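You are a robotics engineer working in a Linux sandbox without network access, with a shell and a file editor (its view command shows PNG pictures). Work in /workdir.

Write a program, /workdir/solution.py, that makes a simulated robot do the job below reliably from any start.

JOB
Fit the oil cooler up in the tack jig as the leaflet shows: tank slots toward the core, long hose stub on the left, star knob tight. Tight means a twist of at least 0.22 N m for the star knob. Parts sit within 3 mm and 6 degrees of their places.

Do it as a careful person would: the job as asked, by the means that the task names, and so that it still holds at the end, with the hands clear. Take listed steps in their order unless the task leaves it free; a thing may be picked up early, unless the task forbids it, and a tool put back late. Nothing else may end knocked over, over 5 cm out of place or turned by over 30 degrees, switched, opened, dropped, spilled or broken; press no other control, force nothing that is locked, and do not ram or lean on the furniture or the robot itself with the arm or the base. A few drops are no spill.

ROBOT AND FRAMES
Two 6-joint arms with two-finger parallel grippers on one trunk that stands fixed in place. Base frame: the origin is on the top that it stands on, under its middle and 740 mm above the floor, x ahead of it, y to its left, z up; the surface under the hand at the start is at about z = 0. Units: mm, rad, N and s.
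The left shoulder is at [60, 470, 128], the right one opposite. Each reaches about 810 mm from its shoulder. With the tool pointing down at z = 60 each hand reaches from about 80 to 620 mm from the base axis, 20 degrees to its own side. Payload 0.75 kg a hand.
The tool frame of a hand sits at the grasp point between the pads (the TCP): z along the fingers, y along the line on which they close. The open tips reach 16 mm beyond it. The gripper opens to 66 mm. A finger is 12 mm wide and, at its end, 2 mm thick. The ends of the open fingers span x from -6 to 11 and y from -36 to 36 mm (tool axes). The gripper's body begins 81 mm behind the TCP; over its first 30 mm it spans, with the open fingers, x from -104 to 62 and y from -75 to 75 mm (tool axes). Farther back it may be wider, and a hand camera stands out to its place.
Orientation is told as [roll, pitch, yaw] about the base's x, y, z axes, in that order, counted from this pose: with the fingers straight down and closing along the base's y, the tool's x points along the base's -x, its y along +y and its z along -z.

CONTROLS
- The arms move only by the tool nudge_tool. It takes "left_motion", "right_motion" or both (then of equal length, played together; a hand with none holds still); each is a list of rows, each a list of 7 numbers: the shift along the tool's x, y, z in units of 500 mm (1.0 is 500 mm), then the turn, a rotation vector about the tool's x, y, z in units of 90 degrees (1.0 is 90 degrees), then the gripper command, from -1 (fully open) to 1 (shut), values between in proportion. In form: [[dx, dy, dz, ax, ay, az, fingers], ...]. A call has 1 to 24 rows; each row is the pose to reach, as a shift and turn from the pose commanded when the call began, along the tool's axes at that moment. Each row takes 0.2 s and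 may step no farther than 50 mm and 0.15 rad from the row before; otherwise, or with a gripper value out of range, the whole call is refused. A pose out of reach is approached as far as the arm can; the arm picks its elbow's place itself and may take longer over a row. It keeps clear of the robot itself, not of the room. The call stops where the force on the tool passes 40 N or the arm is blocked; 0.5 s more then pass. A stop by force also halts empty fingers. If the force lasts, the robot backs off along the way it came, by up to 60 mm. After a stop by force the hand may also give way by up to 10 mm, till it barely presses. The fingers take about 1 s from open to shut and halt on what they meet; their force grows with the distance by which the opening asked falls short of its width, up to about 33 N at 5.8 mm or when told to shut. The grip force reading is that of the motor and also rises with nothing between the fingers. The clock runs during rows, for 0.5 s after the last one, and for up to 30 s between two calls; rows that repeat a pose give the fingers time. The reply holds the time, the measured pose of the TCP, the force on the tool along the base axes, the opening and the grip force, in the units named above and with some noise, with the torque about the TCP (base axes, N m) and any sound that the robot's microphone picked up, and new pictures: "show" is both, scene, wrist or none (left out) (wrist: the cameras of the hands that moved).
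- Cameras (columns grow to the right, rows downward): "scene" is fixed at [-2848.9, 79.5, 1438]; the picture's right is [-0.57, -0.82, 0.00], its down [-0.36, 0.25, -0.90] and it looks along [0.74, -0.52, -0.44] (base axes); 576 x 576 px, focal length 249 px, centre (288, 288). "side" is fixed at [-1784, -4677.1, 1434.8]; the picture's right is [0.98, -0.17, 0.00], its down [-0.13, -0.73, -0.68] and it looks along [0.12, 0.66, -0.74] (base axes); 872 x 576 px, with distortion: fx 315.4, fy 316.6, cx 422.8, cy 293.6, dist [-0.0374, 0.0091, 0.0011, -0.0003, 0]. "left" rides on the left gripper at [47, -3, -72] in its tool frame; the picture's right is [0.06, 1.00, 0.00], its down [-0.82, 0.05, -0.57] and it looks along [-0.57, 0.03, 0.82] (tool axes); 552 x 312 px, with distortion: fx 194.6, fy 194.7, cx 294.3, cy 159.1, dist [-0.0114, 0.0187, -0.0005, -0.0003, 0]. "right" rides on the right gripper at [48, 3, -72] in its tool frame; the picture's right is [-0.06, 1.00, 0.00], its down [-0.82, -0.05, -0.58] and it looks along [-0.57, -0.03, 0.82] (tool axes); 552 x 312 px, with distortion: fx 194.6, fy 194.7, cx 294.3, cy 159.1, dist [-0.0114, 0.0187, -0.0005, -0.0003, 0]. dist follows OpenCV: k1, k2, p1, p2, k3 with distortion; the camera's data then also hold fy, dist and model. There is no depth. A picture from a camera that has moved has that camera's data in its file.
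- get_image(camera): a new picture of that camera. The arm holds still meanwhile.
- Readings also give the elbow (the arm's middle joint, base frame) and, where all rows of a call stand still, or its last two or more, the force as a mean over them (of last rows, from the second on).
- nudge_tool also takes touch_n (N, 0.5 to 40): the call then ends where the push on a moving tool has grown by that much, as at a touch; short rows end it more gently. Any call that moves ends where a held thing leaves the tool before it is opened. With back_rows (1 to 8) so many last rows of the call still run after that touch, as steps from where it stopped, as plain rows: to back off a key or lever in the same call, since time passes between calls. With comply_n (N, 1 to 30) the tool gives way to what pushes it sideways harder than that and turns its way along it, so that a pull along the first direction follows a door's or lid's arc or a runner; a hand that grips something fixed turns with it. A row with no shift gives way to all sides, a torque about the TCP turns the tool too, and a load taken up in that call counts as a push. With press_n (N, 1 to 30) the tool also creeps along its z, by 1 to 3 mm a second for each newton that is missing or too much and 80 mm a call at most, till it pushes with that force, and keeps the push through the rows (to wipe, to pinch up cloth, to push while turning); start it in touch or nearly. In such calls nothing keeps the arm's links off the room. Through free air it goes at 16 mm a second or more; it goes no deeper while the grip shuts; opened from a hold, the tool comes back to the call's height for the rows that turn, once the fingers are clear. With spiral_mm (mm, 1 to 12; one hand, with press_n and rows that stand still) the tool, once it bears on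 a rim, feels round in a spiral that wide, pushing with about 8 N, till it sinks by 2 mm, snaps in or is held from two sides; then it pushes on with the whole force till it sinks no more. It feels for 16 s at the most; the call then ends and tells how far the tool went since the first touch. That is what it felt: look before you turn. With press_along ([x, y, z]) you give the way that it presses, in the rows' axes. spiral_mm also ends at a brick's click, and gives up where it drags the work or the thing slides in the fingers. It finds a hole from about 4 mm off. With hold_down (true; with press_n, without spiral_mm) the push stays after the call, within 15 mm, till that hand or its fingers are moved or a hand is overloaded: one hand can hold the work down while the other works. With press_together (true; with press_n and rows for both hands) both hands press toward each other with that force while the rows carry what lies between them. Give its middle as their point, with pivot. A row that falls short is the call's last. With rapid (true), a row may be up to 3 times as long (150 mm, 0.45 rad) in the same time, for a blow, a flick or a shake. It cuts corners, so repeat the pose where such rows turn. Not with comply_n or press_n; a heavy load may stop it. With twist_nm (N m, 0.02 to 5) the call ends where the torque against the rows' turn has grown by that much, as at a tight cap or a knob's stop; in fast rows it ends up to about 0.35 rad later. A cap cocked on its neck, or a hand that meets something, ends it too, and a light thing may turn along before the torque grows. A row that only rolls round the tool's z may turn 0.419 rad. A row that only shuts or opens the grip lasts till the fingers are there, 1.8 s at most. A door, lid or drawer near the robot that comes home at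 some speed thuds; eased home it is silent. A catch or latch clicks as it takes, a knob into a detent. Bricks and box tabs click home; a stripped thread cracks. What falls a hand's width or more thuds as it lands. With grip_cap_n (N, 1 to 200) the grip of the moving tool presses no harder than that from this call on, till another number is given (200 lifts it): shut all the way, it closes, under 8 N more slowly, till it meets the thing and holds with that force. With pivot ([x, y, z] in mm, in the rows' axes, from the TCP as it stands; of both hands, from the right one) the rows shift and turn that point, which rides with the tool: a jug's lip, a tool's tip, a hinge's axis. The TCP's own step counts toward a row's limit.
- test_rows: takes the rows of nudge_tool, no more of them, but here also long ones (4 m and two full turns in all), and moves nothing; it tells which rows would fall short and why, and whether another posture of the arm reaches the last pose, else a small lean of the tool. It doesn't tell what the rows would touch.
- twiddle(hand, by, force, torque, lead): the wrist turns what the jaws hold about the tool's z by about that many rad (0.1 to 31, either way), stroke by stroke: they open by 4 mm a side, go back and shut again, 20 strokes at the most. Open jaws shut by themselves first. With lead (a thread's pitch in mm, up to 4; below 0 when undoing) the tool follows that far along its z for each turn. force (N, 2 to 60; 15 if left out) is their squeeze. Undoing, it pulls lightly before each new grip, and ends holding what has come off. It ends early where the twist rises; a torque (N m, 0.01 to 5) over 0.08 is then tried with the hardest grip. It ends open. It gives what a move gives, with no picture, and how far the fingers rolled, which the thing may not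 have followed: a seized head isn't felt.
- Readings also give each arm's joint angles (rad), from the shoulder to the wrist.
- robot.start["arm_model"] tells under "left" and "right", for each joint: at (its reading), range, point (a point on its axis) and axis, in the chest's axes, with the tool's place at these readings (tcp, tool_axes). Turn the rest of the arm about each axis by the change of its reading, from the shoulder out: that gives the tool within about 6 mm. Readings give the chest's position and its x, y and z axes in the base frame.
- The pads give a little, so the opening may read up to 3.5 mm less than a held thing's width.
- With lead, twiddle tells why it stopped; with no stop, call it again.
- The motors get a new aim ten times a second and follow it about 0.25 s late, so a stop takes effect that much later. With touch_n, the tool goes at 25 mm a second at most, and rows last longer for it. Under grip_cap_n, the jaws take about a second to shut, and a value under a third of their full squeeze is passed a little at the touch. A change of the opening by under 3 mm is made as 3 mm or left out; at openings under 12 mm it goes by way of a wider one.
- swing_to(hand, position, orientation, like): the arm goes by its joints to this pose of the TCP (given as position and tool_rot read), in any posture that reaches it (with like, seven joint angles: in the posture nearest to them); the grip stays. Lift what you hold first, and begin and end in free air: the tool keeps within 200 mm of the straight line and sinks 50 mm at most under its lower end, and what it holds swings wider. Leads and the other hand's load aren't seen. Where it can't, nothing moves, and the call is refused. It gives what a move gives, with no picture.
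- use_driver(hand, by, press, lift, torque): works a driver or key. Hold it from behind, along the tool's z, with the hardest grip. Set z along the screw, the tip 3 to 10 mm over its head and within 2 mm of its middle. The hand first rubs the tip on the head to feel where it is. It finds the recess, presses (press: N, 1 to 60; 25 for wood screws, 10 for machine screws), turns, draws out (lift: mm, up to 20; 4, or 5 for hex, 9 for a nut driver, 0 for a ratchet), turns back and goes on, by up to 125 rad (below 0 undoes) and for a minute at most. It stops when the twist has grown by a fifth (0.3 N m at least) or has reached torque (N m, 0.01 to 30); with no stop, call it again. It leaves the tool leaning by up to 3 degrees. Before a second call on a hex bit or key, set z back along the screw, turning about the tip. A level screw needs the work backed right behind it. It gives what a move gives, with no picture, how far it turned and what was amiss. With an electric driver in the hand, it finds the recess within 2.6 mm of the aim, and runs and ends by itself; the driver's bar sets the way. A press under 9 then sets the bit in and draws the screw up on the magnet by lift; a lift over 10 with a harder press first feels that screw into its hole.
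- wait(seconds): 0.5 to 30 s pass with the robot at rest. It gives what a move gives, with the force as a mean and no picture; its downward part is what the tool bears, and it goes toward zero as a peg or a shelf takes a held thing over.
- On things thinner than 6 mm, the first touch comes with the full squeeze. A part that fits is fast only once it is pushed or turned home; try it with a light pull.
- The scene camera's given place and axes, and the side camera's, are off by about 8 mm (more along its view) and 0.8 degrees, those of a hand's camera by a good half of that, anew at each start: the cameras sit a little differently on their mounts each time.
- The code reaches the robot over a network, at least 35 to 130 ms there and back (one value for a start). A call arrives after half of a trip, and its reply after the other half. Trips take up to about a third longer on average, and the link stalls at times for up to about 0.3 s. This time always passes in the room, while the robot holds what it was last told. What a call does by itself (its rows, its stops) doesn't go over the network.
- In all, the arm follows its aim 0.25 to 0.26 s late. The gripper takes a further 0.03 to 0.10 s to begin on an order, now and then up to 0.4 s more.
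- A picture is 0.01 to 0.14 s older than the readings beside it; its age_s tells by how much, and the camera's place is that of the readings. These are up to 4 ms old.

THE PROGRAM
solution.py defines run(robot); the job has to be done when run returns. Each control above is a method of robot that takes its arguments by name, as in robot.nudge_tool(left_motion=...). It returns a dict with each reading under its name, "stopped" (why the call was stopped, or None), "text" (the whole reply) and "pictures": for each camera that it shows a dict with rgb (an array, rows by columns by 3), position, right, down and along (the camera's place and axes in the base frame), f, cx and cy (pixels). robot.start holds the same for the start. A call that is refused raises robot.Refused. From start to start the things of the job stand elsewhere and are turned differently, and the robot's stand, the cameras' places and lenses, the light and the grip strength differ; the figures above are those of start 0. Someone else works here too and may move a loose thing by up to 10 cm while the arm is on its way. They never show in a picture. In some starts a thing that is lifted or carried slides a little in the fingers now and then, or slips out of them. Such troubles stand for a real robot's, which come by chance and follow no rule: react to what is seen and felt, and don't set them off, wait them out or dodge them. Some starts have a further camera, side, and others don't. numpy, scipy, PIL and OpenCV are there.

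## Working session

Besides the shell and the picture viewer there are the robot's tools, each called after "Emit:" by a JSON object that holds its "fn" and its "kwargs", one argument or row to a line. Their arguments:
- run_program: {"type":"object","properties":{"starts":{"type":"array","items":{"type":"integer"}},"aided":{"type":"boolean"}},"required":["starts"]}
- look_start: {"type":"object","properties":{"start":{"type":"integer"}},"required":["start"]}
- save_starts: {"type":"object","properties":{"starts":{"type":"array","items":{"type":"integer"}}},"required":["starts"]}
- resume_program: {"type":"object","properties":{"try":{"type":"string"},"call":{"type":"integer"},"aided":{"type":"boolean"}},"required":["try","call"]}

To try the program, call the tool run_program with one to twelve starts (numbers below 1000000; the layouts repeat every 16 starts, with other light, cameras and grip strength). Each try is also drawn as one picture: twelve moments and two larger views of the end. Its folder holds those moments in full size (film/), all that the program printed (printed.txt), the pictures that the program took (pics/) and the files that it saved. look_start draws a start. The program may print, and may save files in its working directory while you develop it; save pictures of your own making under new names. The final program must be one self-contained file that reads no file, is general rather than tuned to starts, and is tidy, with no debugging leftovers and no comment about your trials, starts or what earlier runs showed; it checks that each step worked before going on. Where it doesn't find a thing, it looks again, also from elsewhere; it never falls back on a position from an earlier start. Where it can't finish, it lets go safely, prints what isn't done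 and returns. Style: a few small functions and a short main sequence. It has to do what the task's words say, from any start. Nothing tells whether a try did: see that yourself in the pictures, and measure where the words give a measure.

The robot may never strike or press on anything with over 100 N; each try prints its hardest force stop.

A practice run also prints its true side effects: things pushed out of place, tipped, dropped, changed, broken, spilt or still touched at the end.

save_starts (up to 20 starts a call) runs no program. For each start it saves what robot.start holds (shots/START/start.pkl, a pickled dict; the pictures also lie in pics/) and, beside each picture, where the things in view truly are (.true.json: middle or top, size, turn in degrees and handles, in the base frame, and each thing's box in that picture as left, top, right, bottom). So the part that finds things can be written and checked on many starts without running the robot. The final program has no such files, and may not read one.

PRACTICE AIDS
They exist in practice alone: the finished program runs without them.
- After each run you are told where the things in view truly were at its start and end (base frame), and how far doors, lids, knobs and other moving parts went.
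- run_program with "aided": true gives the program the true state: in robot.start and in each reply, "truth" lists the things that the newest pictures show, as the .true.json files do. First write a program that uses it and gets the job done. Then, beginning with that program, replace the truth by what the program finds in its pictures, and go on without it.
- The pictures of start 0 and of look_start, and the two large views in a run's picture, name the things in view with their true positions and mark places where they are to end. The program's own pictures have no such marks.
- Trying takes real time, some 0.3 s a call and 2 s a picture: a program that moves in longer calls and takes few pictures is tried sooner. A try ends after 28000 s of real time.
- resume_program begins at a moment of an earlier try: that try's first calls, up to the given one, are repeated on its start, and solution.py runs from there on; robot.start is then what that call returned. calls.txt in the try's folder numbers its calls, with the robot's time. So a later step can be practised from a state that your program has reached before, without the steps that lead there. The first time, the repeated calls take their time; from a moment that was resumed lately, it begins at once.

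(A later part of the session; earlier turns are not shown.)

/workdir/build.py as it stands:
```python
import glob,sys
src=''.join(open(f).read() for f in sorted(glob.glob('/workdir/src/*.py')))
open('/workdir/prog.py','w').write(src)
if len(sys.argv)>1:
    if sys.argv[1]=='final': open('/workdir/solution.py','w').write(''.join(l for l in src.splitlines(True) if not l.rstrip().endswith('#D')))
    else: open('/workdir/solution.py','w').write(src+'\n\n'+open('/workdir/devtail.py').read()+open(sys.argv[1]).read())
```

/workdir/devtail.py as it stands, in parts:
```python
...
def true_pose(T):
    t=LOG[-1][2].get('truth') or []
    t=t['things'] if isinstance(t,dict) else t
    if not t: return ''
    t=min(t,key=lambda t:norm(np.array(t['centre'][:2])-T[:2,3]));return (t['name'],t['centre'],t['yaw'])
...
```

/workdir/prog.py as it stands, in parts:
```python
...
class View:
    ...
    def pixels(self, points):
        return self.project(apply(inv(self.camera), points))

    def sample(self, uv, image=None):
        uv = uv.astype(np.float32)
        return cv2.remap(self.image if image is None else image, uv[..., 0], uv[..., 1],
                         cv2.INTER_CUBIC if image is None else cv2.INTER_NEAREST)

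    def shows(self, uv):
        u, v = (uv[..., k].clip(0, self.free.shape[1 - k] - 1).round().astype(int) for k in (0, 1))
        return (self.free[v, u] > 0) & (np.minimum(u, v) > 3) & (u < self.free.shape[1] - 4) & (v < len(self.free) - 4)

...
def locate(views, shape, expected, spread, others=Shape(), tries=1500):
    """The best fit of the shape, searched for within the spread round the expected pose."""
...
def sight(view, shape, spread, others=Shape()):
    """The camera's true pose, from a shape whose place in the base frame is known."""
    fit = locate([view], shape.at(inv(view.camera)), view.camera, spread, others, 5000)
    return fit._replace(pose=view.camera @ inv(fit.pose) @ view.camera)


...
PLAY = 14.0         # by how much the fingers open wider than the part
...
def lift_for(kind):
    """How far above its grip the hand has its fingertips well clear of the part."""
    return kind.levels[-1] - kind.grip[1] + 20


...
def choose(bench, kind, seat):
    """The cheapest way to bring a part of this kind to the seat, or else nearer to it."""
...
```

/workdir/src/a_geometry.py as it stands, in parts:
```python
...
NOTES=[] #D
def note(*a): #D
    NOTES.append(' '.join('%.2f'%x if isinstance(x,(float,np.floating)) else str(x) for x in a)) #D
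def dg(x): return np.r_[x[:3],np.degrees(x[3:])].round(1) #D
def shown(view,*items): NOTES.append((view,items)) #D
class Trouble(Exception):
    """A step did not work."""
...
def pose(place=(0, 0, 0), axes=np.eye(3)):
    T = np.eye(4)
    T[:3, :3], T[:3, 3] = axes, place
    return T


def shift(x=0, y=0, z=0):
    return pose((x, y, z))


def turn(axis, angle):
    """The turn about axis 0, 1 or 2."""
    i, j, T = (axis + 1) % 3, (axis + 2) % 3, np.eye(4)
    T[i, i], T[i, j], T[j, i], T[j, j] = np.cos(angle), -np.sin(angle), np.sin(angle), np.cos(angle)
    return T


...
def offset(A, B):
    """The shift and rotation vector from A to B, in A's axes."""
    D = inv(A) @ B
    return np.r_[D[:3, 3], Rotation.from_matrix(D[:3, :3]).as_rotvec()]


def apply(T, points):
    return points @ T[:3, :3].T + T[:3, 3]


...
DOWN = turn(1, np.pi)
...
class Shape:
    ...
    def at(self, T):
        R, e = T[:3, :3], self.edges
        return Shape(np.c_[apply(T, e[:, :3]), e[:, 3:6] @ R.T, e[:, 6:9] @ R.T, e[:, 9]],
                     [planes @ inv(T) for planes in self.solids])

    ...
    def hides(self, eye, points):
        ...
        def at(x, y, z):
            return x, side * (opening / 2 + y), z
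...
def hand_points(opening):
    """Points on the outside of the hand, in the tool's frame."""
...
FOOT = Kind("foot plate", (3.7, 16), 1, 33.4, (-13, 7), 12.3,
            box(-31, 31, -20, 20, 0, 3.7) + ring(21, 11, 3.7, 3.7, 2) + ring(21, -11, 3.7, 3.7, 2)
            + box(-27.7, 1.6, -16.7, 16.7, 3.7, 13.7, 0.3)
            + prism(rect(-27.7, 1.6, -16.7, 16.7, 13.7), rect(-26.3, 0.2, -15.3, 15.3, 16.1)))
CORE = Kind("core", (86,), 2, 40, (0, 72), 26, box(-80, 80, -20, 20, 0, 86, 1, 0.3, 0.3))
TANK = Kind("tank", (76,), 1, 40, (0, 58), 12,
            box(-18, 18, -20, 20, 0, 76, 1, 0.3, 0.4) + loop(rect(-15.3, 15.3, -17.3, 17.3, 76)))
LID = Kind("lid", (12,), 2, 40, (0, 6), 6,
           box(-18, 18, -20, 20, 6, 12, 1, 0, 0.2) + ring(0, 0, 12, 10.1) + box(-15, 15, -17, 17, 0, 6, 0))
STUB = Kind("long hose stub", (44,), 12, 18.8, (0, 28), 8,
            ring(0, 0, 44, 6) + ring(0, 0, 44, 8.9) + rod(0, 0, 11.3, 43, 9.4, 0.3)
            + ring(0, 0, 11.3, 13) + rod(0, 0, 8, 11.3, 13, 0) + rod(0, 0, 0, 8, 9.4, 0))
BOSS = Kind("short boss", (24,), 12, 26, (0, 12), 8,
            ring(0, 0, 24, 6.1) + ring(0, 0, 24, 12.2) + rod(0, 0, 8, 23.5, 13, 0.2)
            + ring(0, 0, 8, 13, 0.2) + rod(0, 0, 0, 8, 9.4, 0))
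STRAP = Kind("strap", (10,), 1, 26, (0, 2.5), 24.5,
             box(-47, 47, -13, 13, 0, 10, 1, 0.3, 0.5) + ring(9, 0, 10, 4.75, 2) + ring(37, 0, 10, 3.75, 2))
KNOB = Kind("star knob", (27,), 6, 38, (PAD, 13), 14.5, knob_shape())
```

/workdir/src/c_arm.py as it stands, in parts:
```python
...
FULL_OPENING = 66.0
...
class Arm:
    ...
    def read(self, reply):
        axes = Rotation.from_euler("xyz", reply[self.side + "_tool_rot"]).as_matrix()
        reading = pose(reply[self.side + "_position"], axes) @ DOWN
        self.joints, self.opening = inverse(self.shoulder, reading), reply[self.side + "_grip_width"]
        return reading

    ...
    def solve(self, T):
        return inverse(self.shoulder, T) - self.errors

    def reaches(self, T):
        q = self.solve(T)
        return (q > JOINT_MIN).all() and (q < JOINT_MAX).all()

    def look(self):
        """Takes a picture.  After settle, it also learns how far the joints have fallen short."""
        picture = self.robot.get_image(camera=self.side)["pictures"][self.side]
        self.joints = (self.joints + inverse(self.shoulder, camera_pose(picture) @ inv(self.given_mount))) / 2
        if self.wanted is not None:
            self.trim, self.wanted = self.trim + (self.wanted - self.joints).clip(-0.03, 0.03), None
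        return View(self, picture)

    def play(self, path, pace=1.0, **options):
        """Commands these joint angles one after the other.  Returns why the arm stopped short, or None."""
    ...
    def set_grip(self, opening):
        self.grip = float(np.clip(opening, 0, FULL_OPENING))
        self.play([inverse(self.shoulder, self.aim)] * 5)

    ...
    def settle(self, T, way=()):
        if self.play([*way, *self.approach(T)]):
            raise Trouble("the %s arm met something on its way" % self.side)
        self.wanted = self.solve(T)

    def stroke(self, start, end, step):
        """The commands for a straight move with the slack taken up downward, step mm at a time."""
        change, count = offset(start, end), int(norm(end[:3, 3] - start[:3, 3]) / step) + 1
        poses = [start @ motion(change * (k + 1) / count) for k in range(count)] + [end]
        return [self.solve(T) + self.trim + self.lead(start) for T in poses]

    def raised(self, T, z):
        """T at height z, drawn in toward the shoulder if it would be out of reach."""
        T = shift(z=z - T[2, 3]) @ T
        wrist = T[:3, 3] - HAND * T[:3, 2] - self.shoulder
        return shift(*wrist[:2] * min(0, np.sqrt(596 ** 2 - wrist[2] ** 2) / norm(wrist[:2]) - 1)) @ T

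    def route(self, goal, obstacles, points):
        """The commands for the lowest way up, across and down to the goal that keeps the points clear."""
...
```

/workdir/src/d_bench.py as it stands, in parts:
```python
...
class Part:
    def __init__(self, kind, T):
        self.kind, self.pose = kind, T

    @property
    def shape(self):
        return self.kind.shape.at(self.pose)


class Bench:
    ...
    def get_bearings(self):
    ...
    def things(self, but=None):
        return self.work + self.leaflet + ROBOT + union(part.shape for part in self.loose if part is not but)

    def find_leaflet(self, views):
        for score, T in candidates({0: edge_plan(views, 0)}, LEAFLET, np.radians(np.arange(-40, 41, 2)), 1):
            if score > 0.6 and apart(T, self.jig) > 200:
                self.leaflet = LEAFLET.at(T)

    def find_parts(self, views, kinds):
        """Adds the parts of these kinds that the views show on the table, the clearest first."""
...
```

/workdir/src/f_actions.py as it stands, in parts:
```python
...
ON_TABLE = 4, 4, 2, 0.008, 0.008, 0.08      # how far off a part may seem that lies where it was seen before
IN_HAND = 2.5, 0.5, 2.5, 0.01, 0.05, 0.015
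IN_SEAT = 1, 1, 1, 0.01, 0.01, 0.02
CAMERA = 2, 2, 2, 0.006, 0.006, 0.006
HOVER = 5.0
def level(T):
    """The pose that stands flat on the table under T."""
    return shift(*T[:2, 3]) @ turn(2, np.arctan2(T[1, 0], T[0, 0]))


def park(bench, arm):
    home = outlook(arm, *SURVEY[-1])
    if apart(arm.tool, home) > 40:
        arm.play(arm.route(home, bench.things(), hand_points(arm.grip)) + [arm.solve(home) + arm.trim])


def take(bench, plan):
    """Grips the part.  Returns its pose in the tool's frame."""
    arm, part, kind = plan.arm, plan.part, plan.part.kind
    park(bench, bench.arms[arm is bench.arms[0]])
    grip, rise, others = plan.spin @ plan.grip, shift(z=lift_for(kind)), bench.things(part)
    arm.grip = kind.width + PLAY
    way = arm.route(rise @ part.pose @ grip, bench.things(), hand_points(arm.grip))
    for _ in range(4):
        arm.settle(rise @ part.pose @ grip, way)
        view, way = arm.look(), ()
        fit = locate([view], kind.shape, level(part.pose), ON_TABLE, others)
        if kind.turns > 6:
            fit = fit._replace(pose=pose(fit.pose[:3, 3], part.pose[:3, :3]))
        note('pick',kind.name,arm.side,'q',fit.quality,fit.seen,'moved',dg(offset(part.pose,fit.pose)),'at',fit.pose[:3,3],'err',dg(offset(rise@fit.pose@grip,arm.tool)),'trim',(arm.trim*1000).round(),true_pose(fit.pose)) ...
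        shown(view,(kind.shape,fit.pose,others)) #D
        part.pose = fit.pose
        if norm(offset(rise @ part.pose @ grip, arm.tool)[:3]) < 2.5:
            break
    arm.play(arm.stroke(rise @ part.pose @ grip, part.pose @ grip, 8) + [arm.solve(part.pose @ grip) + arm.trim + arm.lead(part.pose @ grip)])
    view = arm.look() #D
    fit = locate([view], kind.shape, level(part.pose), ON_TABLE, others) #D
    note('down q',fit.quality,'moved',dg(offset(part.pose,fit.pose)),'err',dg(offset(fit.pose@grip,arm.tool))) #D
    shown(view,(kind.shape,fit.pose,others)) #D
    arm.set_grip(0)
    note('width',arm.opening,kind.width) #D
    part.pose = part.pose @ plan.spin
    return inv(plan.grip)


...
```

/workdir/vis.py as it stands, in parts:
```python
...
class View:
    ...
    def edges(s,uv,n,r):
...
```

View /workdir/tmp/m.png

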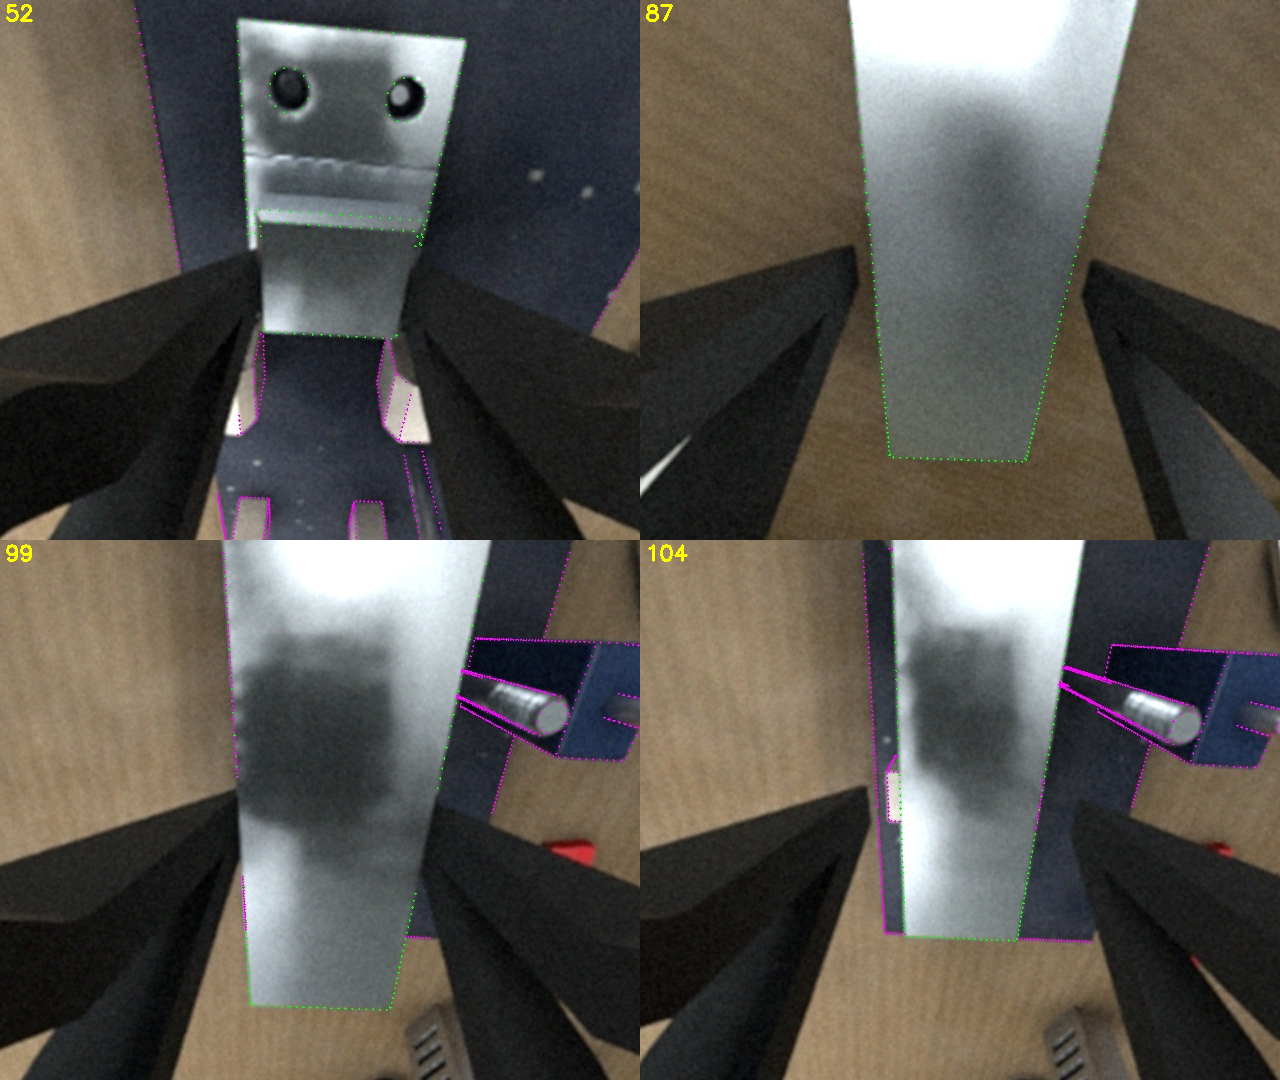

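```bash
cd /workdir && python3 - <<'E'
p='src/f_actions.py';s=open(p).read()
i=s.index('def take(');
s=s[:i]+'''def slot_contrast(view, T, others):
    """How strongly the wall of a tank that faces the camera is striped."""
    y, z = np.meshgrid(np.arange(-9, 10, 3.0), np.arange(14, 62, 1.5))
    points = apply(T, np.dstack([np.full_like(y, 18.3), y, z]))
    profile = np.log(view.sample(view.pixels(points)).mean((1, 2)) + 10)
    note('   slots hidden',others.hides(view.camera[:3,3],points.reshape(-1,3)).mean(),view.shows(view.pixels(points)).mean()) #D
    profile -= np.polyval(np.polyfit(z[:, 0], profile, 2), z[:, 0])
    return 2 * abs(np.mean(np.exp(2j * np.pi * z[:, 0] / 12) * profile))


def spot(bench, view, part):
    """Corrects the pose of a part on the table."""
    fit = locate([view], part.kind.shape, level(part.pose), ON_TABLE, bench.things(part))
    if part.kind.turns > 6:
        fit = fit._replace(pose=pose(fit.pose[:3, 3], part.pose[:3, :3]))
    note('spot',part.kind.name,view.arm.side,'q',fit.quality,round(fit.seen),'moved',dg(offset(part.pose,fit.pose)),'at',fit.pose[:3,3],true_pose(fit.pose)) #D
    shown(view,(part.kind.shape,fit.pose,bench.things(part))) #D
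    part.pose = fit.pose


def read_slots(bench, plan):
    """Looks at the side of a tank and turns its model round if the slots are on the wrong side."""
    arm, part = plan.arm, plan.part
    park(bench, bench.arms[arm is bench.arms[0]])
    arm.grip = FULL_OPENING
    side = level(part.pose) @ turn(2, np.pi * ((plan.spin @ plan.grip)[0, 0] < 0))
    T = side @ shift(55, 0, 130) @ turn(2, np.pi) @ DOWN
    if not arm.reaches(T): note('slot look out of reach'); T = arm.raised(T, 130) #D
    arm.settle(T, arm.route(T, bench.things(), hand_points(arm.grip)))
    view = arm.look()
    spot(bench, view, part)
    side = part.pose @ turn(2, np.pi * ((plan.spin @ plan.grip)[0, 0] < 0))
    contrast = slot_contrast(view, side, bench.things(part))
    part.pose = side @ turn(2, np.pi * (contrast > 0.06))
    part.read = True
    note('slots',contrast,'yaw',np.degrees(np.arctan2(part.pose[1,0],part.pose[0,0])),true_pose(part.pose)) #D


def take(bench, plan):
    """Grips the part.  Returns its pose in the tool's frame."""
    arm, part, kind = plan.arm, plan.part, plan.part.kind
    park(bench, bench.arms[arm is bench.arms[0]])
    grip, rise = plan.spin @ plan.grip, shift(z=lift_for(kind))
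    arm.grip = kind.width + PLAY
    way = arm.route(rise @ part.pose @ grip, bench.things(), hand_points(arm.grip))
    for _ in range(4):
        arm.settle(rise @ part.pose @ grip, way)
        view, way = arm.look(), ()
        spot(bench, view, part)
        note('  err',dg(offset(rise@part.pose@grip,arm.tool)),'trim',(arm.trim*1000).round()) #D
        if norm(offset(rise @ part.pose @ grip, arm.tool)[:3]) < 2.5:
            break
    arm.play(arm.stroke(rise @ part.pose @ grip, part.pose @ grip, 6))
    note('  down err',dg(offset(part.pose@grip,arm.tool))) #D
    arm.set_grip(0)
    note('  width',arm.opening,kind.width) #D
    bench.loose.remove(part)
    return inv(plan.grip)


def in_hand(view, kind, held):
    """The held part's pose in the tool's frame."""
    tool = view.arm.tool
    fit = locate([view], kind.shape, tool @ held, IN_HAND)
    note('  held q',fit.quality,round(fit.seen),dg(offset(tool@held,fit.pose)),'w',view.arm.opening) #D
    return inv(tool) @ fit.pose @ turn(2, -offset(tool @ held, fit.pose)[5] * (kind.turns > 6))


def observe(bench, arm, kind, held):
    """Looks at the held part and the jig.  Returns the part's pose in the hand and the hand's true pose."""
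    view = arm.look()
    held = in_hand(view, kind, held)
    scene = sight(view, bench.work, CAMERA, kind.shape.at(arm.tool @ held))
    tool = scene.pose @ inv(arm.mount)
    NOTES[-1]+=' scene q %.2f %d %s'%(scene.quality,scene.seen,dg(offset(arm.tool,tool))) #D
    shown(view,(kind.shape,arm.tool@held),(bench.work,view.camera@inv(scene.pose),kind.shape.at(arm.tool@held))) #D
    return held, tool


def carry(bench, arm, kind, held, T):
    points = np.vstack([hand_points(kind.width), apply(held, kind.shape.edges[:, :3])])
    arm.settle(T @ inv(held), arm.route(T @ inv(held), bench.things(), points))


def put_down(bench, arm, kind, held, T):
    above = shift(z=12) @ T
    carry(bench, arm, kind, held, above)
    held = in_hand(arm.look(), kind, held)
    arm.play(arm.stroke(above @ inv(held), shift(z=-3) @ T @ inv(held), 3))
    bench.loose.append(Part(kind, level(arm.tool @ held)))
    let_go(arm, kind)


def insert(bench, arm, kind, held, seat):
    height = kind.depth + HOVER
    carry(bench, arm, kind, held, seat @ shift(12 * (kind is TANK), 0, height + 10))
    held, tool = observe(bench, arm, kind, held)
    for attempt in range(4):
        above = shift(z=height) @ seat
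        for _ in range(5):
            arm.settle(arm.tool @ inv(tool) @ above @ inv(held))
            held, tool = observe(bench, arm, kind, held)
            error = offset(above, tool @ held)
            note('align',kind.name,dg(error),'trim',(arm.trim*1000).round()) #D
            if norm(error[:2]) < 0.7 and norm(error[3:]) < 0.02:
                break
        bias = arm.tool @ inv(tool)
        arm.play(arm.stroke(bias @ above @ inv(held), bias @ shift(z=kind.depth - 7 if kind is KNOB else -3) @ seat @ inv(held), 2.5))
        held, tool = observe(bench, arm, kind, held)
        error = offset(seat, tool @ held)
        note('SEATED',dg(error),true_pose(seat)) #D
        if error[2] < 1.8 or kind is KNOB:
            return tool @ held
        height = error[2] + 5
    raise Trouble("the %s does not go into its seat" % kind.name)


def let_go(arm, kind):
    arm.set_grip(kind.width + 9)
    arm.play([arm.solve(shift(z=z) @ arm.tool) + arm.trim for z in (0, 10, 20, *[lift_for(kind) + 5] * 3)])


def inspect(bench, arm, kind, T):
    view = arm.look()
    scene = sight(view, bench.work, CAMERA, kind.shape.at(T))
    view.camera = scene.pose
    fit = locate([view], kind.shape, T, IN_SEAT, bench.work)
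    note('after q',fit.quality,scene.quality,dg(offset(T,fit.pose)),true_pose(T)) #D
    shown(view,(kind.shape,fit.pose,bench.work),(bench.work,np.eye(4),kind.shape.at(fit.pose))) #D
    return fit.pose
'''
open(p,'w').write(s)
p='src/d_bench.py';s=open(p).read()
s=s.replace("self.kind, self.pose = kind, T\n","self.kind, self.pose, self.read = kind, T, kind is not TANK\n")
open(p,'w').write(s)
p='src/c_arm.py';s=open(p).read()
s=s.replace("for k in range(count)] + [end]\n","for k in range(count)] + [end] * 2\n")
open(p,'w').write(s)
E
cat > x_a.py <<'E'
def S(x,y,z,a): return shift(x,y,z)@turn(2,np.radians(a))
STEPS=[(FOOT,S(0,112,12,90)),(FOOT,S(0,-112,12,-90)),(CORE,S(0,0,12,90)),(TANK,S(0,99,16,90)),(TANK,S(0,-99,16,-90)),(LID,S(0,99,86,90)),(LID,S(0,-99,86,-90)),(STUB,S(0,99,90,90)),(BOSS,S(0,-99,90,-90)),(STRAP,S(33,0,98,0)),(KNOB,S(42,0,108,90))]
@dev
def run(robot):
    b=Bench(robot);V=b.get_bearings();b.find_leaflet(V);b.find_parts(V,[k for k,_ in STEPS])
    for n,(kind,seat) in enumerate(STEPS):
        seat=b.jig@seat
        if kind in (LID,STUB,BOSS):
            below=b.fitted[n-2].pose;seat=shift(*(apply(below,np.array([0,0,76. if kind is LID else 12]))-seat[:3,3])[:2])@seat
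        for _ in range(5):
            plan=choose(b,kind,seat);arm=plan.arm
            if not plan.part.read: read_slots(b,plan);continue
            held=take(b,plan)
            if plan.goal is seat: break
            put_down(b,arm,kind,held,plan.goal);b.loose[-1].read=True
        T=insert(b,arm,kind,held,seat)
        if kind is KNOB: break
        let_go(arm,kind);T=inspect(b,arm,kind,T);note('FINAL',kind.name,dg(offset(seat,T)))
        b.fitted.append(Part(kind,T))
    for i in range(5):
        r=robot.twiddle(hand=arm.side,by=20,force=20,torque=0.35,lead=1.25);arm.aim=arm.read(r)
        print(r['text'][-500:] if i==0 else '')
        v=arm.look();T=inspect(b,arm,KNOB,shift(z=arm.tool[2,3]-28-seat[2,3])@seat);note('knob',dg(offset(seat,T)),arm.tool[:3,3],arm.joints,arm.opening)
        if 'tight' in r['text'] or r['stopped']:break
    arm.grip=56;let_go(arm,CORE)
E
python3 build.py x_a.py
```

```text
(no output)
```

Emit:
{"fn": "run_program", "kwargs": {
  "starts": [1],
  "aided": true
}}

```text
start 1: the program ran to its end; ended at 586 s after 262 calls; force stops 0; side effects: fu knob is still touched; picture: runs/012_start1/film.png
truly, at the start (base frame, mm): small core middle [475.0, 343.0, 43.0], turned -154.0 degrees; hold-down strap middle [397.0, -81.0, 5.0], turned -172.0 degrees; foot plate middle [148.0, 229.0, 8.0], turned -147.0 degrees; slotted tank middle [359.0, 449.0, 38.0], turned -149.0 degrees; tank lid middle [340.0, 292.0, 6.0], turned 108.0 degrees; foot plate middle [470.0, -144.0, 8.0], turned 105.0 degrees; slotted tank middle [349.0, -204.0, 38.0], turned -29.0 degrees; tank lid middle [389.0, 97.0, 6.0], turned 36.0 degrees; long hose stub middle [243.0, 299.0, 22.0], turned 146.0 degrees; short threaded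 boss middle [482.0, -246.0, 12.0], turned -165.0 degrees; star knob middle [317.0, -288.0, 14.0], turned -134.0 degrees; tack jig middle [271.0, 50.0, 61.0], turned -90.0 degrees; leaflet middle [700.0, 76.0, 133.0], turned -99.0 degrees
truly, at the end (base frame, mm): small core middle [249.0, 50.0, 55.0], turned 90.0 degrees; hold-down strap middle [281.0, 51.0, 103.0], turned -91.0 degrees; foot plate middle [249.0, 162.0, 20.0], turned 91.0 degrees; slotted tank middle [249.0, 149.0, 54.0], turned 91.0 degrees; tank lid middle [250.0, 149.0, 92.0], turned 91.0 degrees; foot plate middle [248.0, -62.0, 20.0], turned -90.0 degrees; slotted tank middle [249.0, -49.0, 54.0], turned -90.0 degrees; tank lid middle [248.0, -48.0, 92.0], turned 90.0 degrees; long hose stub middle [250.0, 150.0, 112.0], turned 86.0 degrees; short threaded boss middle [248.0, -48.0, 102.0], turned -104.0 degrees; star knob middle [316.0, -287.0, 14.0], turned -132.0 degrees; wide fin middle [332.0, -495.0, 5.0], turned -90.0 degrees; wide fin middle [247.0, -495.0, 5.0], turned -90.0 degrees; narrow fin middle [407.0, -495.0, 5.0], turned -90.0 degrees; long bar middle [460.0, -495.0, 5.0], turned -90.0 degrees; tack jig middle [271.0, 50.0, 61.0], turned -90.0 degrees
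Traceback (most recent call last):
  File "solution.py", line 934, in run
    try: f(Spy(robot))
         ~^^^^^^^^^^^^
  File "solution.py", line 954, in run
    put_down(b,arm,kind,held,plan.goal);b.loose[-1].read=True
    ~~~~~~~~^^^^^^^^^^^^^^^^^^^^^^^^^^^
  File "solution.py", line 859, in put_down
    carry(bench, arm, kind, held, above)
    ~~~~~^^^^^^^^^^^^^^^^^^^^^^^^^^^^^^^
  File "solution.py", line 854, in carry
    arm.settle(T @ inv(held), arm.route(T @ inv(held), bench.things(), points))
                              ~~~~~~~~~^^^^^^^^^^^^^^^^^^^^^^^^^^^^^^^^^^^^^^^
  File "solution.py", line 528, in route
    raise Trouble("there is no free way for the %s arm" % self.side)
<run_path>.Trouble: there is no free way for the right arm
t 585.7 calls 263 cpu 232
```

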